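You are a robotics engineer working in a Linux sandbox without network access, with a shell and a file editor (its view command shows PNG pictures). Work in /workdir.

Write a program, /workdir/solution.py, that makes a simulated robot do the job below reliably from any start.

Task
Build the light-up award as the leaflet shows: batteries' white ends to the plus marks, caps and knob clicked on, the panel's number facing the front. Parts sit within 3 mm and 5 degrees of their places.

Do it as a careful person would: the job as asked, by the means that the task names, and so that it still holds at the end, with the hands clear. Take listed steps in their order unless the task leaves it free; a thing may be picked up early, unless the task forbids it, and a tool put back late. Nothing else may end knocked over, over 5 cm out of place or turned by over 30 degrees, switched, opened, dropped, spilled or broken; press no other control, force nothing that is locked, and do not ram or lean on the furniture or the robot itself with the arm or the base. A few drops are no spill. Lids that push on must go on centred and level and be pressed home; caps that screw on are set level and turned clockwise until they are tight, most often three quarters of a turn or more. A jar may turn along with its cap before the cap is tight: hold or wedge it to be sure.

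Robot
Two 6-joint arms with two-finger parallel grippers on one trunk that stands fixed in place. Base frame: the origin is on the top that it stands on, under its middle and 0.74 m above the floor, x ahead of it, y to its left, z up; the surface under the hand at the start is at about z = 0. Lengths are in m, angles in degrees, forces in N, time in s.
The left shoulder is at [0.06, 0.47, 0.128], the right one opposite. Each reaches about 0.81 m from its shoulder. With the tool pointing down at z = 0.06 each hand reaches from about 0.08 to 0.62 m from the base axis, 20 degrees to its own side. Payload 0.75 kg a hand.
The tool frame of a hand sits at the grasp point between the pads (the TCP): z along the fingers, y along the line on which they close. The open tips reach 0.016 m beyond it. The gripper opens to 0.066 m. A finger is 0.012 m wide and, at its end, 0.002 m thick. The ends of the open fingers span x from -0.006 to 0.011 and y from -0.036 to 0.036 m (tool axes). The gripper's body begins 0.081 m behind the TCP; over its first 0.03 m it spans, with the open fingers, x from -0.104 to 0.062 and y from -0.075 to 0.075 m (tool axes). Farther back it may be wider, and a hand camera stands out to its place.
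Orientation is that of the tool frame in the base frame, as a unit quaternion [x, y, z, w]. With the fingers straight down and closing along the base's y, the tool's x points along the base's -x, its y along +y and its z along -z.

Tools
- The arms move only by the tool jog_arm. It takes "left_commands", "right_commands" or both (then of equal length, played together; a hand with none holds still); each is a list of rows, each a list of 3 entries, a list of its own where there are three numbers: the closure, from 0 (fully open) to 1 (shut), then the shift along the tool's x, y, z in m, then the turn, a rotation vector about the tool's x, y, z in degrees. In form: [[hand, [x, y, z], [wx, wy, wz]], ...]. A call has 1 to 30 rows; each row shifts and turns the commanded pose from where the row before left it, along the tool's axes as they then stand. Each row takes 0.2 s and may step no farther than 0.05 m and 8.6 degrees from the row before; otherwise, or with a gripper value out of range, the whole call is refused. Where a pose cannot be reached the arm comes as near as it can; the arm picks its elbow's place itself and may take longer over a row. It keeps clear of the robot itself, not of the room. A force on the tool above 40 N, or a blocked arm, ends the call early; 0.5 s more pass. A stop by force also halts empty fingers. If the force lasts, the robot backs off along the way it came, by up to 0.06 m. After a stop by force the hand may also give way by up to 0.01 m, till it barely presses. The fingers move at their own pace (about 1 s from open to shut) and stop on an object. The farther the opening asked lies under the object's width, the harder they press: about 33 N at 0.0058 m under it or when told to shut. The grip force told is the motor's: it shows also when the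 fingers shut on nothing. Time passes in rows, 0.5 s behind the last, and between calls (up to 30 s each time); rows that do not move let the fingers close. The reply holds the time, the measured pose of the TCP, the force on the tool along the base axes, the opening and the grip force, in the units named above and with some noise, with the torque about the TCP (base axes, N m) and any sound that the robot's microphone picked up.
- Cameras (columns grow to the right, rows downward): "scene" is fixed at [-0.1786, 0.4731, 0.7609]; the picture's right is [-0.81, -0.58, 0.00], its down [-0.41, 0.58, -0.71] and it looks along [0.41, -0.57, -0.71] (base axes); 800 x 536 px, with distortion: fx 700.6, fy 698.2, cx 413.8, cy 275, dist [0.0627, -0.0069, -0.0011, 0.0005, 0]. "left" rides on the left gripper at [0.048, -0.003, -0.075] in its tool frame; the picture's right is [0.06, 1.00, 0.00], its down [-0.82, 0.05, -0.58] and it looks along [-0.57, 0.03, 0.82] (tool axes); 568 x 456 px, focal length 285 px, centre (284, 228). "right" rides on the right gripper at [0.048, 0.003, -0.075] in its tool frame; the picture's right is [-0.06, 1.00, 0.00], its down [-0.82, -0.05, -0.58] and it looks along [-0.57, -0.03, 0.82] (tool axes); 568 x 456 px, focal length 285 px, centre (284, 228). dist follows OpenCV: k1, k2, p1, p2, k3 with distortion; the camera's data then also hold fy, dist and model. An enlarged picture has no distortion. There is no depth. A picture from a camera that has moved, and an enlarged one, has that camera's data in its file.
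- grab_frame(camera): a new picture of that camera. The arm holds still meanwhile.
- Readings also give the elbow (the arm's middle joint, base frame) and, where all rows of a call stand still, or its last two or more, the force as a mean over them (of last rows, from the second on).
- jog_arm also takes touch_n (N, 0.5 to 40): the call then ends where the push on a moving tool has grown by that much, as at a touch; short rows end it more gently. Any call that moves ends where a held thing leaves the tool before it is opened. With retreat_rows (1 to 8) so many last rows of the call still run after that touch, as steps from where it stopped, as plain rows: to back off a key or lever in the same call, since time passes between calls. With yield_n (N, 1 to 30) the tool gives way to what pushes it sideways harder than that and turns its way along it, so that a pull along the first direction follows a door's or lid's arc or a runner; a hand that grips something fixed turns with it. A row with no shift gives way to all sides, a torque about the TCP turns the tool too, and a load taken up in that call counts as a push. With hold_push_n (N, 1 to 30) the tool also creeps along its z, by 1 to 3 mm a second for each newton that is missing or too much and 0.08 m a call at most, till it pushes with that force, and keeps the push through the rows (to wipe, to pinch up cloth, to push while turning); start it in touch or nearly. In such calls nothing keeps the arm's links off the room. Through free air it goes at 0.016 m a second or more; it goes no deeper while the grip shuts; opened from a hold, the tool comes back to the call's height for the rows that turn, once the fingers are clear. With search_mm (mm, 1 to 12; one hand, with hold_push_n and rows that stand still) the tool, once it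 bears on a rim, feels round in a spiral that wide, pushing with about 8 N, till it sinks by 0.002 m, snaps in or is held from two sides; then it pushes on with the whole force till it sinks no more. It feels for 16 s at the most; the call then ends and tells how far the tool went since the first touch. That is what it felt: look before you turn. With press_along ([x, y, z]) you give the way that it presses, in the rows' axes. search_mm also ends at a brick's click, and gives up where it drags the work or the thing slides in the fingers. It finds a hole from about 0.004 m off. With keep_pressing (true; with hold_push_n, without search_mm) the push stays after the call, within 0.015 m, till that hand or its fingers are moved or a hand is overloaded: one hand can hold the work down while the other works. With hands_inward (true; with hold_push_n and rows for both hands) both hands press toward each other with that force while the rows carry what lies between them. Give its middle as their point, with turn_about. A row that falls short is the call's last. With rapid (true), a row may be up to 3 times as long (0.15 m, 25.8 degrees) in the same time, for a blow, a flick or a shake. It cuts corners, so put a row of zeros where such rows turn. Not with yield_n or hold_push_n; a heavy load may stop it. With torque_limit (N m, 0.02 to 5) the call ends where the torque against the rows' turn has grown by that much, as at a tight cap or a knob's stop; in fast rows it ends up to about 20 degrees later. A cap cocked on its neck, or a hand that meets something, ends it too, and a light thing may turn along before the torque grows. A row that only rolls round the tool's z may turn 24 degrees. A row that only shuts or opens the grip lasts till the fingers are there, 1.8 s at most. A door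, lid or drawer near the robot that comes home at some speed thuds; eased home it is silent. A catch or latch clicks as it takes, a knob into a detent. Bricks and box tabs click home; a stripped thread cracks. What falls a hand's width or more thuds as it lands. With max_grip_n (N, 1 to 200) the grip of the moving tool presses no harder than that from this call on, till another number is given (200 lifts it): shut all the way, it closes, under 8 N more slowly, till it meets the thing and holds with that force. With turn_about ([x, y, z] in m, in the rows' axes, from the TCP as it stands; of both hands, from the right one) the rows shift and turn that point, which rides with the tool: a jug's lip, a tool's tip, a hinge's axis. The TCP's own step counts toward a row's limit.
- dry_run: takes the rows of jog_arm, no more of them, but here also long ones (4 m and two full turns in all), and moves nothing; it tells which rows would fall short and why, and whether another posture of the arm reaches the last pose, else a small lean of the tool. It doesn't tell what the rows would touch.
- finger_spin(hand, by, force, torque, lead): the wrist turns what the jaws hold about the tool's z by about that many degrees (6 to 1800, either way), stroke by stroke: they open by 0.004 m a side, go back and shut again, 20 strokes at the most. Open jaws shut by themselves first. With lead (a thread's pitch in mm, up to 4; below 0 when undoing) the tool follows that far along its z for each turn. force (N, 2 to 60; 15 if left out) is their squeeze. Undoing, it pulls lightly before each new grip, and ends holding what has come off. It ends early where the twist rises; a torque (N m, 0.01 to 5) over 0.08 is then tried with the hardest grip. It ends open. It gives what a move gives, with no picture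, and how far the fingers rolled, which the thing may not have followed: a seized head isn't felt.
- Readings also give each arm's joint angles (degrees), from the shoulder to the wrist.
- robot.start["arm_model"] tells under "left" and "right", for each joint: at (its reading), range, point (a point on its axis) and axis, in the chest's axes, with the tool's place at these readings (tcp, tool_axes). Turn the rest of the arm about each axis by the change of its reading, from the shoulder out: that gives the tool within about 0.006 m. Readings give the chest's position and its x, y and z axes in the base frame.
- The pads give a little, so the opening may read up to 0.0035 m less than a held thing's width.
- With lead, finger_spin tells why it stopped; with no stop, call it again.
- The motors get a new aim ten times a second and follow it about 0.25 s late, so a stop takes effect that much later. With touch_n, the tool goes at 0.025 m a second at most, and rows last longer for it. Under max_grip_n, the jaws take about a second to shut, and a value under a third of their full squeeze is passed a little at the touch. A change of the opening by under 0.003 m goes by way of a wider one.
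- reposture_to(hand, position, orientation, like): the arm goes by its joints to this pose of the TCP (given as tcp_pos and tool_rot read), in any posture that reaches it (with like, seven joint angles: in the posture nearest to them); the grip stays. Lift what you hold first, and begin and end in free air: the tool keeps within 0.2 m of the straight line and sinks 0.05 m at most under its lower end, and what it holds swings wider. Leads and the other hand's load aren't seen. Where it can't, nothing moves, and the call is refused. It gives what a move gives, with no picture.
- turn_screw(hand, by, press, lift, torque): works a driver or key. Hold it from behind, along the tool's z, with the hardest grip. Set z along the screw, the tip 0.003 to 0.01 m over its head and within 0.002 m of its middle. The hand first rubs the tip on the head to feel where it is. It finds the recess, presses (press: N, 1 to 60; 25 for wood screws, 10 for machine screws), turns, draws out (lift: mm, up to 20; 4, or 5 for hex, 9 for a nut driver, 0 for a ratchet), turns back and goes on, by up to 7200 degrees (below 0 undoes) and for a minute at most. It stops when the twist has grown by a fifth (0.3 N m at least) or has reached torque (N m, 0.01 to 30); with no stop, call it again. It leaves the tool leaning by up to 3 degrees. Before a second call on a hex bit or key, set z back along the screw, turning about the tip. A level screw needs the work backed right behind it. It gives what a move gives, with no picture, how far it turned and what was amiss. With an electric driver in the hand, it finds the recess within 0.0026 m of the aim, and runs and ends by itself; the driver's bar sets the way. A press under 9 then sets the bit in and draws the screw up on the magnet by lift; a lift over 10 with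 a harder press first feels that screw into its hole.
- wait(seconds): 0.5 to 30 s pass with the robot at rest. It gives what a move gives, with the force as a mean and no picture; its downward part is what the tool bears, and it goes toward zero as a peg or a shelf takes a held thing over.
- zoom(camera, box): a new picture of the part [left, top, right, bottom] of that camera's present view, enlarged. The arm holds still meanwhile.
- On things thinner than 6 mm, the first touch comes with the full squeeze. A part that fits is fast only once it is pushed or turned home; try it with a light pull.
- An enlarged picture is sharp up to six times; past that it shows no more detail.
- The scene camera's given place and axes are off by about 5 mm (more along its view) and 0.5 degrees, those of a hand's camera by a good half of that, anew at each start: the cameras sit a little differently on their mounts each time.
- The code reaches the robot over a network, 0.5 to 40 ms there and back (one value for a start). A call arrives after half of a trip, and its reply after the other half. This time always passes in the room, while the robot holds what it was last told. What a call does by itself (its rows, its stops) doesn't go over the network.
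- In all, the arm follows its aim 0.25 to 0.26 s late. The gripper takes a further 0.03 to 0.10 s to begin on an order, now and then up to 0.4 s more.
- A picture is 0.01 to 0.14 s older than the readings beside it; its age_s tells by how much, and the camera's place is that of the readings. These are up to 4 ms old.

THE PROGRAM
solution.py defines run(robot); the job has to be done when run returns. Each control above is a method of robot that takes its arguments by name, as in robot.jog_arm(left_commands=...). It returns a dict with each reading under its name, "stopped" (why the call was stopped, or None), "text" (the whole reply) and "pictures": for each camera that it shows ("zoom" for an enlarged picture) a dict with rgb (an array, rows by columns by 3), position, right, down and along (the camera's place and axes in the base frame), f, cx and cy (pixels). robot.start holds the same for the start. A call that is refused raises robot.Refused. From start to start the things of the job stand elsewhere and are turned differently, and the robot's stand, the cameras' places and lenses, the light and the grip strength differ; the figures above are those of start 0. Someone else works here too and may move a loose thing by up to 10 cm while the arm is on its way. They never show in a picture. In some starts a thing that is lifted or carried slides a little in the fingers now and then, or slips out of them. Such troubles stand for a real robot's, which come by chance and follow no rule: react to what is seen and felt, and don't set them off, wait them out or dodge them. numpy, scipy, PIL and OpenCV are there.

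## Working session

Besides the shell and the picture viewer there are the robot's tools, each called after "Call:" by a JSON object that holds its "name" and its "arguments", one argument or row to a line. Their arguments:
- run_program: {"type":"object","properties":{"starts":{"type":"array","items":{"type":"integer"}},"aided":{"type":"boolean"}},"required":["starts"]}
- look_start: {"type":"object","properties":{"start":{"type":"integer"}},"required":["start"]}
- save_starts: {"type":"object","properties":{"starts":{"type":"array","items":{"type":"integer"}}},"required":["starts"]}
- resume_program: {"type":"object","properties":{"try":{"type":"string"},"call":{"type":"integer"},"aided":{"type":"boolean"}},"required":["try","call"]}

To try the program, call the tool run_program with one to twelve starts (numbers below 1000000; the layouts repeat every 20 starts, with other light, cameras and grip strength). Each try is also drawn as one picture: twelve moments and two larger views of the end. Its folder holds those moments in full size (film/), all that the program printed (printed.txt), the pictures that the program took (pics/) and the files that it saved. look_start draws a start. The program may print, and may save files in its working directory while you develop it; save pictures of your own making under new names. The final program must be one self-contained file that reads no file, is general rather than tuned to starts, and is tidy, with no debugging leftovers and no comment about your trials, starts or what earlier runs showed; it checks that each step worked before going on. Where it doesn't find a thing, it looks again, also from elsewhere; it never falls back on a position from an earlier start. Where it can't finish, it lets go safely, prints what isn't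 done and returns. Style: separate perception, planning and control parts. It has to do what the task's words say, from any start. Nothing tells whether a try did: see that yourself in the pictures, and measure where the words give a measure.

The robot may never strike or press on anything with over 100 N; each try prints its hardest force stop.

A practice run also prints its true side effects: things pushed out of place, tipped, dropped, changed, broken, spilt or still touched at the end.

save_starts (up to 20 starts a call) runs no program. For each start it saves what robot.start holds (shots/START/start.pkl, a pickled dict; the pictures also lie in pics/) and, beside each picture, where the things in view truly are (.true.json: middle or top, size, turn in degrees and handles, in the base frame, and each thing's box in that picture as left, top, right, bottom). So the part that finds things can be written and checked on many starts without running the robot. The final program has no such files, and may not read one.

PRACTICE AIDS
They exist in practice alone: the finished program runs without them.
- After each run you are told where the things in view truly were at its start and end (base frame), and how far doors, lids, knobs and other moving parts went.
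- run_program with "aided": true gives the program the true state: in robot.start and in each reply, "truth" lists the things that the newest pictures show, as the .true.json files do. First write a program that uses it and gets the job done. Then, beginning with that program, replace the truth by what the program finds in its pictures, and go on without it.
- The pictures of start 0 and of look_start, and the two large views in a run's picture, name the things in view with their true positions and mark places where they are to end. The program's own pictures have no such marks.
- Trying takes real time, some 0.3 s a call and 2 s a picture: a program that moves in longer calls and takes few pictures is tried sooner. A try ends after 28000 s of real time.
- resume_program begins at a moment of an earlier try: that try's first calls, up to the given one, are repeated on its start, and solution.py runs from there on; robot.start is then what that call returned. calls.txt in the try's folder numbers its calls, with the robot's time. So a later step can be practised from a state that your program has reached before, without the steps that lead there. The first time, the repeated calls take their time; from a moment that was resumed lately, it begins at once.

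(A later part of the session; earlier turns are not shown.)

```bash
cd /workdir/dev && wc -l *.py && cat s00_head.py s05_kin.py
```

```text
   40 ba.py
   53 bm.py
   16 bm2.py
   24 kin0.py
   19 p1.py
   21 p2.py
   36 p3.py
   21 p4.py
   36 p5.py
    8 plot.py
   34 probe2.py
   29 probe3.py
   30 probe_lib.py
    9 rect.py
  251 s00_head.py
   74 s05_kin.py
   54 s10_kit.py
  131 s11_parts.py
  237 s20_fit.py
   80 s25_cal.py
  136 s30_plan.py
  134 s40_hand.py
   16 t1.py
   12 t10.py
   23 t11.py
   25 t12.py
   16 t13.py
   45 t14.py
   12 t15.py
   28 t16.py
   12 t17.py
   11 t18.py
   21 t19.py
    5 t2.py
   13 t20.py
    9 t21.py
   13 t22.py
   16 t3.py
   12 t4.py
   26 t5.py
   21 t6.py
   16 t7.py
 1825 total
"""Builds the light-up award: LED bar, batteries, cover, caps, knob, panel.

The arms' readings are only roughly true, so every grasp and every insertion is steered by the hand's own camera,
in which 3-D edge models of the part and of its seat are fitted.

Sections: geometry, the kit and the hand (models), perception, planning, control, the job.
Units are metres and radians; the drawings of the parts are given in millimetres.
"""
import itertools
import math

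import cv2
import numpy as np
from scipy.optimize import least_squares
from scipy.spatial import ConvexHull
from scipy.spatial.transform import Rotation

MM = 0.001
DEG = math.pi / 180


# ======================================================================================================================
# Geometry
# ======================================================================================================================

X_AXIS, Y_AXIS, Z_AXIS = np.eye(3)


def turn(vector):
    """Rotation matrix of a rotation vector."""
    return cv2.Rodrigues(np.asarray(vector, float))[0]


def turn_vector(rotation):
    return Rotation.from_matrix(rotation).as_rotvec()


def rot_x(angle):
    return turn(X_AXIS * angle)


def rot_y(angle):
    return turn(Y_AXIS * angle)


def rot_z(angle):
    return turn(Z_AXIS * angle)


def pose(position=(0, 0, 0), rotation=None):
    result = np.eye(4)
    result[:3, 3] = position
    if rotation is not None:
        result[:3, :3] = rotation
    return result


def inverse(frame):
    return pose(-frame[:3, :3].T @ frame[:3, 3], frame[:3, :3].T)


def apply(frame, points):
    return np.asarray(points, float) @ frame[:3, :3].T + frame[:3, 3]


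def shifted(frame, offset):
    """The frame moved by an offset given in its parent's axes."""
    return pose(frame[:3, 3] + offset, frame[:3, :3])


def raised(frame, height):
    return shifted(frame, Z_AXIS * height)


def stepped(frame, step):
    """The frame shifted and turned by six numbers, in its own axes."""
    return frame @ pose(step[:3], turn(step[3:]))


def step_between(first, second):
    between = inverse(first) @ second
    return np.r_[between[:3, 3], turn_vector(between[:3, :3])]


def difference(first, second, point=(0, 0, 0)):
    """From one frame to another: the shift of a point that rides with them, and the turn, in the parent's axes."""
    return np.r_[apply(second, point) - apply(first, point), turn_vector(second[:3, :3] @ first[:3, :3].T)]


def blend(first, second, share):
    return stepped(first, step_between(first, second) * share)


def unit(vector):
    vector = np.asarray(vector, float)
    return vector / np.maximum(np.linalg.norm(vector, axis=-1, keepdims=True), 1e-12)


def heading(vector):
    return math.atan2(vector[1], vector[0])


def wrapped(angle):
    return (angle + math.pi) % (2 * math.pi) - math.pi


def angle_between(first, second):
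    return math.acos(np.clip(unit(first) @ unit(second), -1, 1))


def turn_onto(first, second):
    """The least rotation that takes one direction onto another."""
    return turn(unit(np.cross(first, second)) * angle_between(first, second))


def rectangle(x0, x1, y0, y1):
    return np.array([[x0, y0], [x1, y0], [x1, y1], [x0, y1]], float)


def circle(x, y, radius, sides=24):
    angles = np.arange(sides) * 2 * math.pi / sides
    return np.c_[x + radius * np.cos(angles), y + radius * np.sin(angles)]


def rounded(x0, x1, y0, y1, radius):
    centres = rectangle(x0 + radius, x1 - radius, y0 + radius, y1 - radius)
    quarter = np.linspace(0, math.pi / 2, 6)
    return np.vstack([centre + radius * np.c_[np.cos(quarter + start), np.sin(quarter + start)]
                      for centre, start in zip(centres, np.array([2, 3, 0, 1]) * math.pi / 2)])


class Solid:
    """A convex body, kept as the planes that bound it."""

    def __init__(self, corners):
        self.corners = np.asarray(corners, float)
        planes = ConvexHull(self.corners).equations
        self.planes = planes[np.unique(planes.round(6), axis=0, return_index=True)[1]]

    def skin(self, spacing):
        """Points spread over the body's surface."""
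        points = []
        for first, second, third in self.corners[ConvexHull(self.corners).simplices]:
            count = math.ceil(max(np.linalg.norm([second - first, third - first, third - second], axis=1)) / spacing)
            points += [first + (along * (second - first) + across * (third - first)) / count
                       for along in range(count + 1) for across in range(count + 1 - along)]
        points = np.array(points)
        return np.vstack([self.corners, points[np.unique((points / spacing).round(), axis=0, return_index=True)[1]]])

    def ahead_of(self, place, depth):
        """The corners of that part of the placed body which lies beyond a depth along z."""
        corners = apply(place, self.corners)
        far, near = corners[corners[:, 2] > depth], corners[corners[:, 2] <= depth]
        cuts = far[:, None] + (near - far[:, None]) * (far[:, None, 2:] - depth) / (far[:, None, 2:] - near[:, 2:])
        return np.vstack([far, cuts.reshape(-1, 3)])

    def gap(self, points):
        """A lower bound of each point's distance from the body; negative inside it."""
        return (points @ self.planes[:, :3].T + self.planes[:, 3]).max(axis=-1)

    def hides(self, eye, points, margin):
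        """Which points are hidden from the eye by the body grown by the margin."""
        at_eye = self.planes[:, :3] @ eye + self.planes[:, 3] - margin
        rate = (points - eye) @ self.planes[:, :3].T
        rate[np.abs(rate) < 1e-12] = 1e-12
        crossing = -at_eye / rate
        enters = np.where(rate < 0, crossing, 0).max(axis=1)
        leaves = np.where(rate > 0, crossing, 1).min(axis=1)
        return np.maximum(enters, 0) < np.minimum(leaves, 1)


class Shape:
    """A thing's drawing: the edges that pictures show of it, and the solids that hide them or are in the way."""

    def __init__(self, spacing=2.0):
        self.spacing = spacing
        self.edges = np.zeros((0, 14))      # point, tangent, the two faces' normals, outline only, weight
        self.solids = []

    def edge(self, start, end, normals, outline_only=False, weight=1.0):
        start, end = np.asarray(start, float), np.asarray(end, float)
        length = np.linalg.norm(end - start)
        count = max(1, round(length / self.spacing))
        points = start + np.outer((np.arange(count) + 0.5) / count, end - start)
        rest = np.r_[unit(end - start), normals[0], normals[1], outline_only,
                     weight * min(1.0, length / count / self.spacing)]
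        self.edges = np.vstack([self.edges, np.c_[points * MM, np.tile(rest, (count, 1))]])

    def ring(self, outline, z, facing=1, pocket=False, weight=1.0, frame=np.eye(3)):
        """The edge between a level face (facing up or down) and the wall along a counter-clockwise outline."""
        for start, end in zip(outline, np.roll(outline, -1, axis=0)):
            wall = unit([end[1] - start[1], start[0] - end[0], 0]) * (-1 if pocket else 1)
            self.edge(frame @ [*start, z], frame @ [*end, z], (frame @ wall, frame @ Z_AXIS * facing), weight=weight)

    def uprights(self, outline, z0, z1, weight=1.0, frame=np.eye(3)):
        sides = np.roll(outline, -1, axis=0) - outline
        walls = unit(np.c_[sides[:, 1], -sides[:, 0], np.zeros(len(sides))]) @ frame.T
        for corner, before, after in zip(outline, np.roll(walls, 1, axis=0), walls):
            self.edge(frame @ [*corner, z0], frame @ [*corner, z1], (before, after), before @ after > 0.7, weight)

    def solid(self, outline, z0, z1, frame=np.eye(3)):
        self.solids.append(Solid([frame @ [x, y, z] * MM for x, y in outline for z in (z0, z1)]))

    def block(self, x0, x1, y0, y1, z0, z1):
        self.solid(rectangle(x0, x1, y0, y1), z0, z1)

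    def prism(self, outline, z0, z1, weight=1.0, foot=1.0, frame=np.eye(3)):
        self.ring(outline, z1, weight=weight, frame=frame)
        if foot:
            self.ring(outline, z0, facing=-1, weight=weight * foot, frame=frame)
        self.uprights(outline, z0, z1, weight, frame)
        self.solid(outline, z0, z1, frame)

    def lathe(self, profile, sharp, weights=None, frame=np.eye(3), sides=32):
        """A convex body of revolution from (radius, z) pairs, bottom first; sharp lists those that show as a crease."""
        profile = np.array(profile, float)
        slopes = np.diff(np.vstack([[0, profile[0, 1]], profile, [0, profile[-1, 1]]]), axis=0)
        weights = np.ones(len(profile)) if weights is None else weights

        def spun(angle, radius, z):
            return frame @ [radius * math.cos(angle), radius * math.sin(angle), z]

        def normal(angle, index):
            return unit(spun(angle, slopes[index, 1], -slopes[index, 0]))

        step = 2 * math.pi / sides
        for angle, (index, point) in itertools.product(np.arange(sides) * step, enumerate(profile)):
            self.edge(spun(angle, *point), spun(angle + step, *point),
                      (normal(angle + step / 2, index), normal(angle + step / 2, index + 1)),
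                      index not in sharp, weights[index])
            if index:
                self.edge(spun(angle, *profile[index - 1]), spun(angle, *point),
                          (normal(angle - step / 2, index), normal(angle + step / 2, index)), True, weights[index - 1])
        self.solids.append(Solid([spun(angle, *point) * MM for angle in np.arange(12) * math.pi / 6
                                  for point in profile]))

    def corners(self):
        return np.vstack([solid.corners for solid in self.solids])

    def skin(self, spacing):
        return np.vstack([solid.skin(spacing) for solid in self.solids])

    def seen_edges(self, eye):
        """The rows of the edges that show from a point in the shape's own frame."""
        to_eye = eye - self.edges[:, :3]
        first = (to_eye * self.edges[:, 6:9]).sum(axis=1) > 0
        second = (to_eye * self.edges[:, 9:12]).sum(axis=1) > 0
        edges = self.edges[np.where(self.edges[:, 12] > 0, first != second, first | second)]
        for solid in self.solids:
            edges = edges[~solid.hides(eye, edges[:, :3], -0.15 * MM)]
        return edges


class Arm:
    """One arm's joints (waist, shoulder, elbow, forearm roll, wrist pitch, wrist roll; signed as the right arm's),
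    and its calibration: what to add to the joints' readings, and where the camera sits on the tool."""

    UPPER_ARM = np.array([0.0595, 0.0, 0.3])
    FOREARM = 0.3
    WRIST = 0.1997
    LOWEST = np.array([-170, -100, 14, -170, -100, -170]) * DEG
    HIGHEST = np.array([170, 66, 170, 170, 122, 170]) * DEG

    def __init__(self, side, start):
        self.signs = np.array([-1, 1, 1, -1, 1, -1]) if side == 'left' else np.ones(6)
        self.shoulder = np.array(start['arm_model'][side]['point'][1]) + np.round(start['chest position'], 3)
        self.offsets = np.zeros(6)
        self.mount = np.eye(4)

    def from_reading(self, angles):
        return np.delete(angles, 2) * DEG * self.signs

    def chain(self, joints):
        """Where each joint is, where its axis points, and the tool's pose."""
        waist = rot_z(joints[0])
        upper = waist @ rot_y(joints[1])
        fore = upper @ rot_y(joints[2])
        rolled = fore @ rot_z(joints[3])
        tool = rolled @ rot_y(joints[4]) @ rot_z(joints[5])
        elbow = self.shoulder + upper @ self.UPPER_ARM
        wrist = elbow + fore[:, 2] * self.FOREARM
        points = np.array([self.shoulder, self.shoulder, elbow, wrist, wrist, wrist])
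        axes = np.array([Z_AXIS, waist[:, 1], waist[:, 1], fore[:, 2], rolled[:, 1], tool[:, 2]])
        return points, axes, pose(wrist + tool[:, 2] * self.WRIST, tool)

    def tool(self, joints):
        return self.chain(joints)[2]

    def rates(self, joints, point=(0, 0, 0)):
        """How a point that rides with the tool shifts, and how the tool turns, for a unit turn of each joint."""
        points, axes, tool = self.chain(joints)
        return np.vstack([np.cross(axes, apply(tool, point) - points).T, axes.T])

    def refined(self, joints, tool, trust):
        """Joint angles corrected to agree with a reading of the tool's pose."""
        rates = self.rates(joints)
        weighted = rates.T @ trust
        return joints + np.linalg.solve(weighted @ rates + np.eye(6) / (0.04 * DEG) ** 2,
                                        weighted @ difference(self.tool(joints), tool))

    def solve(self, tool):
        """The elbow-up joints for a tool pose, or None where the arm is too short; limits are not looked at."""
        wrist = tool[:3, 3] - tool[:3, 2] * self.WRIST - self.shoulder
        upper, crank = np.linalg.norm(self.UPPER_ARM), math.atan2(self.UPPER_ARM[0], self.UPPER_ARM[2])
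        cosine = (wrist @ wrist - upper ** 2 - self.FOREARM ** 2) / (2 * upper * self.FOREARM)
        if abs(cosine) > 1:
            return None
        bend = math.acos(cosine)
        lean = (math.atan2(math.hypot(*wrist[:2]), wrist[2])
                - math.atan2(self.FOREARM * math.sin(bend), upper + self.FOREARM * cosine))
        hand = (rot_z(heading(wrist)) @ rot_y(lean + bend)).T @ tool[:3, :3]
        return np.array([heading(wrist), lean - crank, bend + crank, heading(hand[:, 2]),
                         math.acos(np.clip(hand[2, 2], -1, 1)), math.atan2(hand[2, 1], -hand[2, 0])])

    def leeway(self, joints):
        """How far the joint nearest to a limit is from it; below zero where the pose is out of reach."""
        if joints is None:
            return -1.0
        read = joints - self.offsets
        straight_wrist, straight_elbow = read[4] - 20 * DEG, read[2] - 26 * DEG
        return min((read - self.LOWEST).min(), (self.HIGHEST - read).min(), straight_wrist, straight_elbow)

    def reach(self, tool, leeway=0.0):
        joints = self.solve(tool)
        return joints if self.leeway(joints) >= leeway else None
```

```bash
cd /workdir/dev && cat s10_kit.py s11_parts.py s20_fit.py
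```

```text
# ======================================================================================================================
# The kit and the hand, drawn in millimetres
# The base's frame stands under its middle: x to the back, y to the left, z up.
# ======================================================================================================================

BOARD_TOP = 0.015
RIM, FLOOR = 28, 6
POSTS = ((18, 81), (18, -81))
SHAFT = (-28, -81)
BOARD = (-140, 180, -420, 420)
LEAFLET_LEAN = 27 * DEG


def draw_base():
    shape = Shape(2.5)
    outline, cavity = rounded(-51, 51, -95, 95, 8), rounded(-41, 41, -68, 68, 4)
    shape.ring(outline, RIM)
    shape.ring(outline, 0, facing=-1, weight=0.5)
    shape.uprights(outline, 0, RIM)
    shape.ring(cavity, RIM, pocket=True)
    shape.ring(cavity, FLOOR, pocket=True, weight=0.5)
    shape.solid(rectangle(-45, 45, -90, 90), 0, FLOOR)
    for (x, y), radius, top in ((POSTS[0], 4, 44), (POSTS[1], 4, 44), (SHAFT, 3, 45)):
        shape.ring(circle(x, y, radius - 0.9, 16), top, weight=2)
        shape.ring(circle(x, y, radius, 16), RIM, facing=-1)
        shape.uprights(circle(x, y, radius), RIM, top - 1)
        shape.solid(circle(x, y, radius, 8), RIM, top - 1)
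    cross = np.vstack([np.array([(1.4, 1.4), (1.4, 5), (-1.4, 5)]) @ rot_z(-quarter * math.pi / 2)[:2, :2]
                       for quarter in range(4)])
    bracket = np.array([(11.7, 48.3), (11.7, 67), (-11.7, 67), (-11.7, 48.3), (-8, 48.3), (-8, 61), (8, 61), (8, 48.3)])
    for side in (-1, 1):
        shape.solid(rectangle(41 * side, 51 * side, -88, 88), 0, RIM)
        shape.solid(rounded(-51, 51, *sorted((68 * side, 95 * side)), 8)[[0, 5, 6, 11, 12, 17, 18, 23]], 0, RIM)
        shape.solid(rectangle(-51, 51, 68 * side, 80 * side), 0, RIM)
        bay = 27.5 * side
        shape.ring(rectangle(-1.4, 1.4, bay + 10, bay + 20), FLOOR, weight=2)
        shape.ring(cross + [0, bay - 15], FLOOR, weight=2)
        shape.ring(bracket * side + [18, 0], 12.5)
        shape.ring(bracket * side + [18, 0], FLOOR, facing=-1, weight=0.5)
        shape.solid(rectangle(6.3, 29.7, 61 * side, 67 * side), FLOOR, 12.5)
        for x in (6.3, 26):
            shape.solid(rectangle(x, x + 3.7, 48.3 * side, 67 * side), FLOOR, 12.5)
        for x, y in itertools.product((-28.5, -10), (bay - 17, bay + 17)):
            shape.prism(rectangle(x, x + 2.5, y - 3, y + 3), FLOOR, 17, foot=0.5)
        shape.prism(rectangle(*sorted((52.5 * side, 62 * side)), -71.1, 71.1), 0, 9, weight=0.15)
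        shape.prism(rectangle(-38, 38, *sorted((96.5 * side, 106 * side))), 0, 9, weight=0.15)
    for y in (-55, 0, 55):
        shape.prism(rectangle(-23, -13, y - 1, y + 1), FLOOR, 20.5, foot=0)
    return shape


BASE = draw_base()


def draw_bar():
    shape = Shape(2)
    shape.prism(rectangle(-7, 7, -60, 60), 0, 15, foot=0.5)
    for y in np.arange(-49, 50, 14):
        shape.ring(rectangle(-2, 2, y - 2, y + 2), 16.2)
    return shape


def draw_battery():
    shape = Shape(1.2)
    shape.lathe([(7, -25), (7, 9), (7, 23.6)], sharp=(0, 1, 2), frame=rot_x(math.pi / 2))
    return shape


def draw_cover():
    shape = Shape(2.5)
    shape.prism(rounded(-51, 51, -95, 95, 8), 0, 8)
    shape.prism(rounded(6, 30, -60, 60, 4), 8, 22, foot=0.5)
    shape.ring(rectangle(14.4, 21.6, -51, 51), 22, pocket=True, weight=1.5)
    for centre, radius in ((POSTS[0], 4.8), (POSTS[1], 4.8), (SHAFT, 4.2)):
        shape.ring(circle(*centre, radius, 16), 8, pocket=True, weight=2)
    return shape


def draw_cap():
    shape = Shape(1)
    shape.lathe([(9.5, 0), (9.5, 10), (8, 12.9)], sharp=(0, 2))
    return shape


def draw_knob():
    shape = Shape(1)
    shape.lathe([(11.4, 0), (11.4, 14.2), (10.05, 16.3)], sharp=(0, 2), weights=(0.5, 0.5, 1.5))
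    return shape


def draw_panel():
    """The panel's face is drawn as seen from the front: to the right, and up."""
    shape, face = Shape(3), np.array([[0, 0, -1], [-1, 0, 0], [0, 1, 0]], float)
    shape.prism(np.vstack([[(-50, 0), (50, 0)], circle(0, 84, 50, 48)[:25]]), -2.95, 2.95, frame=face)
    star = np.where(np.arange(10)[:, None] % 2, circle(0, 0, 10.8, 10), circle(0, 0, 27, 10))
    shape.ring(star @ rot_z(-math.pi / 2)[:2, :2] + [0, 95.7], 3.1, frame=face)
    shape.ring(rectangle(-36.2, 36.2, 35.5, 38.3), 3.1, frame=face)
    return shape


def draw_stand():
    shape = Shape(2.5)
    shape.prism(rectangle(-14, 14, -60, 60), 0, 22)
    shape.ring(rectangle(-4, 4, -52.2, 52.2), 22, pocket=True)
    return shape


def draw_leaflet():
    """Its frame stands under the middle of its lower edge; it leans back on a strut."""
    shape, face = Shape(8), rot_y(LEAFLET_LEAN) @ np.array([[0, 0, -1], [-1, 0, 0], [0, 1, 0]], float)
    shape.prism(rectangle(-210, 210, 0, 297), -1, 0, frame=face)
    top = face @ [0, 297, 0]
    shape.solids = [Solid(np.array([(x, y, z) for y in (-210, 210) for x, z in ((0.5, 0), top[::2], (195, 0))]) * MM)]
    return shape


def draw_room():
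    """The table, the robot's mast and the feet of its arms."""
    shape = Shape()
    shape.block(-1000, 1500, -1500, 1500, -100, 0)
    shape.solid(circle(0, 0, 60, 8), 0, 80)
    shape.solid(circle(0, 0, 42, 8), 0, 1000)
    for y in (-470, 470):
        shape.solid(circle(60, y, 108, 8), 0, 22)
        shape.solid(circle(60, y, 70, 8), 0, 170)
    return shape


def draw_board():
    """The board with its rails and pegs, in the base's frame."""
    shape = Shape()
    shape.block(*BOARD, -15, 0)
    for y in (-190, -300):
        shape.block(34, 116, y - 5, y + 5, 0, 8)
    for x, y in itertools.product((-23, -39, -73, -89), (183, 217)):
        shape.block(x - 2, x + 2, y - 3.5, y + 3.5, 0, 4)
    return shape


def draw_finger(side):
    """A finger in the tool's frame, with the jaws shut."""
    shape = Shape(1)
    tip = np.array([(-1.8, 0, 16.5), (8.5, 0, 16.5), (8.5, 1.9, 16.5), (-1.8, 1.9, 16.5)]) * [1, side, 1]
    root = np.array([(-17, 3.4, -58), (28, 3.4, -58), (28, 22.5, -58), (-17, 22.5, -58)]) * [1, side, 1]
    inward, toward_camera = -Y_AXIS * side, unit([1, 0, 0.26])
    shape.edge(tip[0], tip[1], (inward, Z_AXIS), weight=2)
    shape.edge(tip[1], tip[2], (toward_camera, Z_AXIS), weight=4)
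    shape.edge(tip[0], tip[0] + 0.4 * (root[0] - tip[0]), (inward, -X_AXIS))
    shape.edge(tip[2], tip[2] + 0.3 * (root[2] - tip[2]), (toward_camera, -inward))
    shape.solids.append(Solid(np.vstack([tip, root]) * MM))
    knuckle = np.array([(-18, -81), (22, -81), (29, -54), (29, -48), (25, -42), (-13, -42)])
    shape.solids.append(Solid(np.array([(x, y * side, z) for x, z in knuckle for y in (4, 28)]) * MM))
    shape.block(-22, 22, 4 * side, 42 * side, -81, -66)
    return shape


def draw_hand():
    """The gripper's body and its two camera housings, in the tool's frame."""
    shape = Shape()
    shape.block(-30, 32, -75, 75, -112, -81)
    shape.block(30, 64, -14, 14, -115, -78)
    shape.block(-115, -55, -24, 24, -145, -88)
    shape.block(-60, 35, -32, 32, -150, -100)
    shape.block(-35, 35, -35, 35, -235, -150)
    return shape


def draw_link():
    """An upper arm or a forearm, along z."""
    shape = Shape()
    shape.block(-42, 42, -45, 45, -30, 320)
    return shape


ROOM, BOARD_SHAPE, HAND, LINK = draw_room(), draw_board(), draw_hand(), draw_link()
FINGERS = {side: draw_finger(side) for side in (-1, 1)}
FINGERTIPS = np.array([3.4, 0, 16.5]) * MM       # midway between the fingers' ends
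FULL_OPENING = 0.066
DOWN = rot_y(math.pi)


def fingers_at(tool, opening):
    return [(finger, tool @ pose([0, side * opening / 2, 0])) for side, finger in FINGERS.items()]


# ======================================================================================================================
# Perception: pictures, and fitting a shape's edges to them
# ======================================================================================================================

class View:
    """A picture without distortion, and the pose of its camera (x right, y down, z along the view)."""

    def __init__(self, rgb, camera, focal, centre, valid=None, riders=()):
        self.rgb, self.camera, self.focal, self.centre = rgb, camera, focal, np.asarray(centre, float)
        self.size = np.array(rgb.shape[1::-1])
        self.valid = np.ones(rgb.shape[:2], bool) if valid is None else valid
        self.riders = list(riders)       # shapes that stand in the way, placed in the camera's frame
        self.tones = cv2.GaussianBlur(rgb.astype(np.float32) + 25, (0, 0), 0.7)

    @classmethod
    def of(cls, picture, camera=None):
        if camera is None:
            camera = camera_pose(picture)
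        rgb, centre = picture['rgb'], np.array([picture['cx'], picture['cy']]) - PIXEL_MIDDLE
        if picture.get('dist') is not None:
            lens = np.array([[picture['f'], 0, centre[0]], [0, picture.get('fy', picture['f']), centre[1]], [0, 0, 1]])
            square = lens.copy()
            square[1, 1] = picture['f']
            rgb = cv2.undistort(rgb, lens, np.asarray(picture['dist'], float), None, square)
        return cls(rgb, camera, picture['f'], centre)

    @property
    def eye(self):
        return self.camera[:3, 3]

    def add_riders(self, riders):
        self.riders += riders
        covered = np.zeros(self.valid.shape, np.uint8)
        for shape, place in riders:
            for solid in shape.solids:
                points = solid.ahead_of(place, 3 * MM)
                if len(points) > 2:
                    pixels = np.clip(self.centre + self.focal * points[:, :2] / points[:, 2:], -2e4, 2e4)
                    cv2.fillConvexPoly(covered, cv2.convexHull(pixels.astype(np.int32)), 1)
        self.valid = self.valid & (cv2.dilate(covered, np.ones((5, 5), np.uint8)) == 0)

    def hidden(self, points, blockers=()):
        """Which points lie behind the riders or the given placed shapes."""
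        hidden = np.zeros(len(points), bool)
        for shape, place in [(shape, self.camera @ place) for shape, place in self.riders] + list(blockers):
            local = inverse(place)
            eye, local_points = apply(local, self.eye), apply(local, points)
            for solid in shape.solids:
                hidden |= solid.hides(eye, local_points, 0.4 * MM)
        return hidden

    def project(self, points):
        local = apply(inverse(self.camera), points)
        return self.centre + self.focal * local[..., :2] / np.maximum(local[..., 2:], 1e-4)

    def rays(self, pixels):
        flat = (np.asarray(pixels, float) - self.centre) / self.focal
        return unit(np.concatenate([flat, np.ones_like(flat[..., :1])], axis=-1)) @ self.camera[:3, :3].T

    def on_level(self, pixels, height):
        rays = self.rays(pixels)
        return self.eye + rays * (height - self.eye[2]) / np.minimum(rays[..., 2:], -1e-3)

    def frames(self, pixels, border=2):
        return ((pixels >= border) & (pixels <= self.size - 1 - border)).all(axis=-1)

    def shows(self, pixels, border=2):
        column, row = np.moveaxis(np.clip(pixels, 0, self.size - 1).round().astype(int), -1, 0)
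        return self.frames(pixels, border) & self.valid[row, column]

    def pixel_size(self, point):
        return max((point - self.eye) @ self.camera[:3, 2], 1 * MM) / self.focal

    def coarser(self, point, pixel_size):
        """The picture scaled down until a pixel covers about that much at a point."""
        factor = round(pixel_size / self.pixel_size(point))
        if factor < 2:
            return self
        columns, rows = self.size // factor
        rgb = cv2.resize(self.rgb[:rows * factor, :columns * factor], (columns, rows), interpolation=cv2.INTER_AREA)
        return View(rgb, self.camera, self.focal / factor, (self.centre + 0.5) / factor - 0.5,
                    self.valid[::factor, ::factor][:rows, :columns], self.riders)

    def sample(self, pixels, image=None):
        pixels = np.asarray(pixels, np.float32)
        grid = pixels.reshape(-1, pixels.shape[-2], 2)
        found = cv2.remap(self.tones if image is None else image, grid, None, cv2.INTER_LINEAR,
                          borderMode=cv2.BORDER_REPLICATE)
        return found.reshape(pixels.shape[:-1] + (-1,))

    def aimed_at(self, point, pixel_size, half):
        """The picture as a camera at the same place would take it, looking straight at a point."""
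        ray = point - self.eye
        camera = pose(self.eye, turn_onto(self.camera[:3, 2], ray) @ self.camera[:3, :3])
        focal = np.linalg.norm(ray) / pixel_size
        grid = np.moveaxis(np.mgrid[-half:half + 1, -half:half + 1][::-1], 0, -1) / focal
        pixels = self.project(apply(camera, np.concatenate([grid, np.ones_like(grid[..., :1])], axis=-1)))
        shrink = self.focal / focal
        source = cv2.GaussianBlur(self.rgb, (0, 0), 0.4 * shrink) if shrink > 1.5 else self.rgb
        return View(self.sample(pixels, source), camera, focal, (half, half), self.shows(pixels, 1))


PIXEL_MIDDLE = 0.5


def camera_pose(picture):
    axes = np.c_[picture['right'], picture['down'], picture['along']]
    return pose(picture['position'], Rotation.from_matrix(axes).as_matrix())


class EdgeSamples:
    """Points on the edges of a placed shape that a view should show, with their pixels and image normals."""

    def __init__(self, view, shape, place, blockers=(), apart=0.0):
        edges = shape.seen_edges(apply(inverse(place), view.eye))
        edges = edges[view.frames(view.project(apply(place, edges[:, :3])), 3)]
        edges = edges[~view.hidden(apply(place, edges[:, :3]), blockers)]
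        pixels = view.project(apply(place, edges[:, :3]))
        along = view.project(apply(place, edges[:, :3] + 0.1 * MM * edges[:, 3:6])) - pixels
        keep = np.unique((pixels / apart).round(), axis=0, return_index=True)[1] if apart else slice(None)
        self.points, self.pixels, self.weights = edges[keep, :3], pixels[keep], edges[keep, 13]
        self.along = unit(along[keep])
        self.across = self.along[:, ::-1] * [1, -1]

    def find_edges(self, view, reach):
        """For each point: how far across the edge the picture's best edge lies (pixels), and its contrast."""
        offsets = np.arange(-reach - 2, reach + 3)
        profile = sum(view.sample((self.pixels + side * self.along)[:, None] + offsets[:, None] * self.across[:, None])
                      for side in (-1.5, 0, 1.5)) / 3
        slope = np.linalg.norm(profile[:, 2:] - profile[:, :-2], axis=2)
        before, middle, after = slope[:, :-2], slope[:, 1:-1], slope[:, 2:]
        contrast = middle / profile[:, 2:-2].mean(axis=2)
        peaks = (middle >= before) & (middle > after) & (contrast > FAINT_EDGE)
        merit = peaks * np.sqrt(np.minimum(contrast, 0.6)) * np.exp(-(offsets[2:-2] / reach) ** 2)
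        best = np.arange(len(merit)), merit.argmax(axis=1)
        fine = (before[best] - after[best]) / np.minimum(2 * (before[best] - 2 * middle[best] + after[best]), -1e-6)
        return offsets[2:-2][best[1]] + np.clip(fine, -0.5, 0.5), contrast[best] * peaks[best]


FAINT_EDGE = 0.06


class Fit:
    """A fitted pose, the share of the shape's edges that were found there, and how well they pin the pose down."""

    def __init__(self, place, support, count, information):
        self.place, self.support, self.count, self.information = place, support, count, information

    def spread(self):
        return np.sqrt(np.diag(np.linalg.inv(self.information)))


def looseness(shift, tilt):
    """The information matrix of a guess that is good to so many metres and radians, along its own axes."""
    return np.diag(1 / np.r_[np.broadcast_to(shift, 3), np.broadcast_to(tilt, 3)] ** 2)


def edge_rates(view, samples, place):
    """How many pixels each sample moves across its edge for a unit step of the shape, in its own axes."""
    to_camera = inverse(view.camera) @ place
    local = apply(to_camera, samples.points)
    depthward = -(samples.across * local[:, :2]).sum(axis=1) / local[:, 2]
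    by_shift = (np.c_[samples.across, depthward] * view.focal / local[:, 2:]) @ to_camera[:3, :3]
    return np.c_[by_shift, np.cross(samples.points, by_shift)]


def fit_shape(views, shape, start, belief, trust, blockers=(), reaches=(6, 4, 3, 2, 2)):
    """Moves a shape from its start until its edges lie on those of the views, held softly to a believed pose."""
    place, information, found, expected = start, trust, 0.0, 0.0
    for reach in reaches:
        rates, misses, weights, expected = [np.zeros((0, 6))], [[]], [[]], 0.0
        for view in views:
            samples = EdgeSamples(view, shape, place, blockers)
            if len(samples.points):
                miss, contrast = samples.find_edges(view, reach)
                rates.append(edge_rates(view, samples, place))
                misses.append(miss)
                weights.append(samples.weights * np.minimum(contrast / (3 * FAINT_EDGE), 1))
                expected += samples.weights.sum()
        rates, misses, weights = np.vstack(rates), np.concatenate(misses), np.concatenate(weights)
        to_belief, step = step_between(place, belief), np.zeros(6)
        for _ in range(4):
            robust = weights / (1 + ((misses - rates @ step) / (0.4 * reach)) ** 2) ** 2
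            scaled = rates * (robust / (0.5 + 0.25 * reach) ** 2)[:, None]
            information = trust + scaled.T @ rates
            step = np.linalg.solve(information, trust @ to_belief + scaled.T @ misses)
        place = stepped(place, step)
        found = weights[np.abs(misses - rates @ step) < 1.2].sum()
    return Fit(place, found / max(expected, 1.0), expected, information)


def search_shape(view, shape, guesses, reach, pixel_size, blockers=(), keep=3):
    """Slides each guessed pose over the picture, up to a reach in metres; gives the best poses with their scores."""
    corners = apply(guesses[0], shape.corners())
    middle = corners.mean(axis=0)
    slide = int(reach / pixel_size)
    half = slide + int(1.15 * np.linalg.norm(corners - middle, axis=1).max() / pixel_size) + 4
    crop = view.aimed_at(middle, pixel_size, half)
    slopes = [cv2.Sobel(np.log(crop.tones), -1, *order, scale=0.25) for order in ((1, 0), (0, 1))]
    total = np.sqrt((slopes[0] ** 2 + slopes[1] ** 2).sum(axis=2)) + 1e-6
    usable = cv2.erode(crop.valid.astype(np.uint8), np.ones((5, 5), np.uint8)) > 0
    answers = []
    for angle in np.arange(8) * math.pi / 8:
        slope = np.linalg.norm(slopes[0] * math.cos(angle) + slopes[1] * math.sin(angle), axis=2)
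        answer = cv2.GaussianBlur((slope / total) ** 8 * total ** 2 / (total ** 2 + 0.15 ** 2), (0, 0), 0.9)
        answers.append(np.pad(np.where(usable, answer, 0.1).astype(np.float32), slide))
    results = []
    for guess in guesses:
        samples = EdgeSamples(crop, shape, guess, blockers, apart=2.0)
        bins = (np.arctan2(samples.across[:, 1], samples.across[:, 0]) * 8 / math.pi).round().astype(int) % 8
        score = np.zeros((2 * slide + 1,) * 2, np.float32)
        for (column, row), index in zip(samples.pixels.round().astype(int), bins):
            score += answers[index][row:row + 2 * slide + 1, column:column + 2 * slide + 1]
        score /= max(len(bins), 10)
        for _ in range(2):
            row, column = np.unravel_index(score.argmax(), score.shape)
            swing = turn_onto(crop.camera[:3, 2], crop.rays(crop.centre + [column - slide, row - slide]))
            results.append((float(score[row, column]), pose(view.eye, swing) @ pose(-view.eye) @ guess, guess))
            cv2.circle(score, (int(column), int(row)), 4, 0, -1)
    return sorted(results, key=lambda result: -result[0])[:keep]


def match_shape(view, shape, guesses, reach, trust, blockers=(), tries=3):
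    """Finds a shape near one of the guessed poses: by sliding, then by a coarse fit, then by a fine one."""
    middle = apply(guesses[0], shape.corners().mean(axis=0))
    pixel_size = max(0.4 * shape.spacing * MM, view.pixel_size(middle))
    coarse = view.coarser(middle, pixel_size)
    fits = []
    for _, start, guess in search_shape(view, shape, guesses, reach, pixel_size, blockers, tries):
        fits.append((fit_shape([coarse], shape, start, guess, trust, blockers, reaches=(6, 4, 3, 2, 2)), guess))
    fit, guess = max(fits, key=lambda pair: pair[0].support)
    if coarse is view:
        return fit
    fine = fit_shape([view.coarser(middle, pixel_size / 3)], shape, fit.place, guess, trust, blockers, (5, 3, 3))
    return Fit(fine.place, fit.support, fit.count, fine.information)
```

```bash
cd /workdir/dev && cat s25_cal.py s30_plan.py
```

```text
# ======================================================================================================================
# Perception: calibrating the arms on the base
# ======================================================================================================================

class HandView(View):
    """A picture of a hand's camera, with the joint readings from which its pose follows."""

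    def __init__(self, picture, arm, reading, opening):
        super().__init__(picture['rgb'], None, picture['f'], np.array([picture['cx'], picture['cy']]) - PIXEL_MIDDLE)
        self.arm, self.reading, self.opening = arm, reading, opening
        self.repose()

    def repose(self):
        self.tool = self.arm.tool(self.reading + self.arm.offsets)
        self.camera = self.tool @ self.arm.mount
        self.riders, self.valid = [], np.ones_like(self.valid)
        self.add_riders(fingers_at(inverse(self.arm.mount), self.opening))


def whitener(information, shift, tilt):
    """Scales a pose error to standard deviations, given a fit's information and a floor of doubt."""
    return np.linalg.cholesky(np.linalg.inv(np.linalg.inv(information) + np.linalg.inv(looseness(shift, tilt)))).T


def sight_fingers(views):
    """The camera's pose on the tool as the open fingers show it, and the whitener of its error."""
    both = Shape()
    both.edges = np.vstack([finger.edges + np.r_[place[:3, 3], np.zeros(11)]
                            for finger, place in fingers_at(np.eye(4), views[0].opening)])
    mount = views[0].arm.mount
    plain = [View(view.rgb, mount, view.focal, view.centre) for view in views]
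    starts = [pose(np.array([x, y, 0]) * MM) for x in (-4, 0, 4) for y in (-4, 0, 4)]
    trust = looseness(4 * MM, 0.4 * DEG)
    best = max((fit_shape(plain[::2], both, start, np.eye(4), trust, reaches=(12, 8, 6, 4, 3)) for start in starts),
               key=lambda fit: fit.support)
    fit = fit_shape(plain, both, best.place, np.eye(4), trust, reaches=(3, 2, 2))
    return inverse(fit.place) @ mount, whitener(fit.information, 0.4 * MM, 0.3 * DEG)


class Calibration:
    """Solves for both arms' joint offsets and camera mounts, and for the base's place, from sightings of the base."""

    DOUBT = np.r_[[2 * DEG] * 6, [3 * MM] * 3, [0.3 * DEG] * 3]
    BASE_DOUBT = np.array([0.05, 0.05, 10 * DEG])

    def __init__(self, arms, base):
        self.arms, self.given_mounts = arms, [arm.mount.copy() for arm in arms]
        self.first_guess = pose([*base[:2, 3], BOARD_TOP], rot_z(heading(base[:3, 0])))
        self.base = self.first_guess
        self.sightings, self.fingers = [], {}
        self.unknowns = np.zeros(27)

    def add(self, view, fit):
        self.sightings.append((self.arms.index(view.arm), view.reading, inverse(view.camera) @ fit.place,
                               whitener(fit.information, 0.4 * MM, 0.08 * DEG)))

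    def unpack(self, unknowns):
        x, y, yaw = unknowns[24:] * self.BASE_DOUBT
        values = unknowns[:24].reshape(2, 12) * self.DOUBT
        mounts = [stepped(np.eye(4), value[6:]) @ given for value, given in zip(values, self.given_mounts)]
        return values[:, :6], mounts, self.first_guess @ pose([x, y, 0], rot_z(yaw))

    def errors(self, unknowns):
        offsets, mounts, base = self.unpack(unknowns)
        errors = [unknowns]
        for index, reading, seen, scale in self.sightings:
            camera = self.arms[index].tool(reading + offsets[index]) @ mounts[index]
            errors.append(scale @ step_between(camera @ seen, base))
        for arm, (mount, scale) in self.fingers.items():
            errors.append(scale @ step_between(np.eye(4), mount @ inverse(mounts[self.arms.index(arm)])))
        return np.concatenate(errors)

    def solve(self):
        for loss in ('linear', 'cauchy'):
            self.unknowns = least_squares(self.errors, self.unknowns, loss=loss, f_scale=3, max_nfev=6).x
        offsets, mounts, self.base = self.unpack(self.unknowns)
        for arm, offset, mount in zip(self.arms, offsets, mounts):
            arm.offsets, arm.mount = offset, mount


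# ======================================================================================================================
# Planning: clearance, routes and places to look from
# ======================================================================================================================

HORIZON = 0.04       # clearances beyond this all count the same
TRAVEL_CLEARANCE = 0.02
HAND_SKIN = HAND.skin(14 * MM)
FINGER_SKINS = {side: np.vstack([finger.solids[0].skin(4 * MM), finger.skin(10 * MM)])
                for side, finger in FINGERS.items()}


class Obstacles:
    """Placed shapes that are in the way, and those that are to be given a wide berth."""

    def __init__(self, placed, shunned=()):
        solids = [(solid, place, berth) for group, berth in ((placed, 0.0), (shunned, 0.025))
                  for shape, place in group for solid in shape.solids]
        self.planes = [solid.planes @ inverse(place) - [0, 0, 0, berth] for solid, place, berth in solids]
        self.low = np.array([apply(place, solid.corners).min(axis=0) - berth for solid, place, berth in solids])
        self.high = np.array([apply(place, solid.corners).max(axis=0) + berth for solid, place, berth in solids])

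    def gap(self, points, radius=0.0, least=HORIZON):
        """How near balls around the points come to anything, if that is nearer than the least so far."""
        apart = np.maximum(self.low - points.max(axis=0), points.min(axis=0) - self.high).max(axis=1) - radius
        for index in np.argsort(apart):
            if apart[index] >= least:
                break
            planes = self.planes[index]
            gap = (points @ planes[:, :3].T + planes[:, 3]).max(axis=1).min() - radius
            least = min(least, max(gap, apart[index]))
        return least


class Mover:
    """An arm among obstacles, with its jaws at some opening and perhaps a load (points in the tool's frame)."""

    def __init__(self, arm, obstacles, opening, load=None):
        self.arm, self.obstacles, self.load = arm, obstacles, load
        self.fingers = [skin + [0, side * opening / 2, 0] for side, skin in FINGER_SKINS.items()]

    def clearance(self, joints, enough=HORIZON):
        points, _, tool = self.arm.chain(joints)
        least = self.obstacles.gap(np.linspace(points[2], points[3], 6), 0.055, enough)
        least = self.obstacles.gap(apply(tool, HAND_SKIN), 0.003, least)
        for skin in self.fingers + ([] if self.load is None else [self.load]):
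            least = self.obstacles.gap(apply(tool, skin), 0.0, least)
        return least

    def exits(self, joints):
        """Ways up from a posture into free air: straight up, back along the fingers, or by the shoulder."""
        tool, needed = self.arm.tool(joints), min(self.clearance(joints), 0.008) - 0.002
        lever = np.linalg.norm(tool[:2, 3] - self.arm.shoulder[:2])
        styles = (lambda rise: self.arm.reach(raised(tool, rise), -3 * DEG),
                  lambda rise: self.arm.reach(tool @ pose([0, 0, -rise]), -3 * DEG),
                  lambda rise: joints - np.eye(6)[1] * rise / max(lever, 0.3))
        found = [[joints]] if self.clearance(joints) >= TRAVEL_CLEARANCE else []
        for style in styles:
            path = [joints]
            for count in range(1, 17):
                after = style(count * 0.015)
                if after is None or np.abs(after - path[-1]).max() > 25 * DEG:
                    break
                clearance = self.clearance(after)
                if clearance < needed:
                    break
                path = path + [after]
                if clearance >= TRAVEL_CLEARANCE and count in (1, 2, 3, 5, 7, 10, 13, 16):
                    found.append(path)
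        return found

    def crossing(self, first, last, needed):
        """The joints turned evenly from one posture to another, or None if that comes too near to something."""
        reach = np.array([0.6, 0.6, 0.5, 0.25, 0.25, 0.15])
        count = math.ceil(max(np.linalg.norm((last - first) * reach) / 0.025, 1))
        path = list(np.linspace(first, last, count + 1)[1:])
        middle_first = sorted(range(count - 1), key=lambda index: abs(index - count / 2))
        return path if all(self.clearance(path[index], needed) >= needed for index in middle_first) else None

    def route(self, start, goal):
        """Legs of a path that keeps clear of everything, each a list of postures; None if there is none."""
        needed = min(self.clearance(start), self.clearance(goal), TRAVEL_CLEARANCE)
        near = np.abs(goal - start).max() < 12 * DEG
        direct = self.crossing(start, goal, 0.8 * needed if near else TRAVEL_CLEARANCE)
        if direct:
            return [direct]
        pairs = sorted(itertools.product(self.exits(start), self.exits(goal)),
                       key=lambda pair: len(pair[0]) + len(pair[1]))
        for out, back in pairs:
            across = self.crossing(out[-1], back[-1], TRAVEL_CLEARANCE)
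            if across:
                return [leg for leg in (out[1:], across, back[-2::-1]) if leg]
        return None


def straight_path(arm, start, goal, step=0.01):
    """Postures that take the tool straight to a goal, or None if one is out of reach."""
    first = arm.tool(start)
    between = step_between(first, goal)
    count = math.ceil(max(np.linalg.norm(between[:3]) / step, np.linalg.norm(between[3:]) / (4 * DEG), 1))
    path = [arm.reach(blend(first, goal, share), -4 * DEG) for share in np.arange(1, count + 1) / count]
    return None if any(joints is None for joints in path) else path


CLEAR_RAY = unit([-0.2, 0, 1])      # in the tool's axes: the middle of what a hand's camera sees above the fingertips


def looking_at(arm, target, ray, yaw, distance):
    """The tool pose from which the hand's camera sees a target along a ray, with the picture turned by a yaw."""
    upright = rot_z(yaw) @ DOWN
    rotation = turn_onto(upright @ CLEAR_RAY, ray) @ upright
    return pose(target - unit(ray) * distance - rotation @ arm.mount[:3, 3], rotation)


def survey_poses(arm):
    """High poses from which a hand's camera sees its half of the table."""
    side = np.sign(arm.shoulder[1])
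    rows = ((0.13, 0.15), (0.27, 0.2), (0.41, 0.26), (0.56, 0.29))
    poses = []
    for (y, eye_y), order in (((0.4, 0.38), 1), ((0.11, 0.17), -1)):
        for x, eye_x in rows[::order]:
            ray = np.array([x - eye_x, 0, -0.37])
            tool = looking_at(arm, np.array([x, side * eye_y, 0]), ray, 0.0, np.linalg.norm(ray))
            poses.append(tool)
    return poses


def calibration_poses(arm, target):
    """An endless, varied series of poses that show the base from well above it."""
    chance = np.random.default_rng(0)
    for _ in range(3000):
        ray = np.r_[chance.uniform(-0.8, 0.8, 2), -1]
        tool = looking_at(arm, target, ray, chance.uniform(-100, 100) * DEG, chance.uniform(0.22, 0.32))
        if tool[2, 3] > 0.185 and arm.reach(tool, 3 * DEG) is not None:
            yield tool
```

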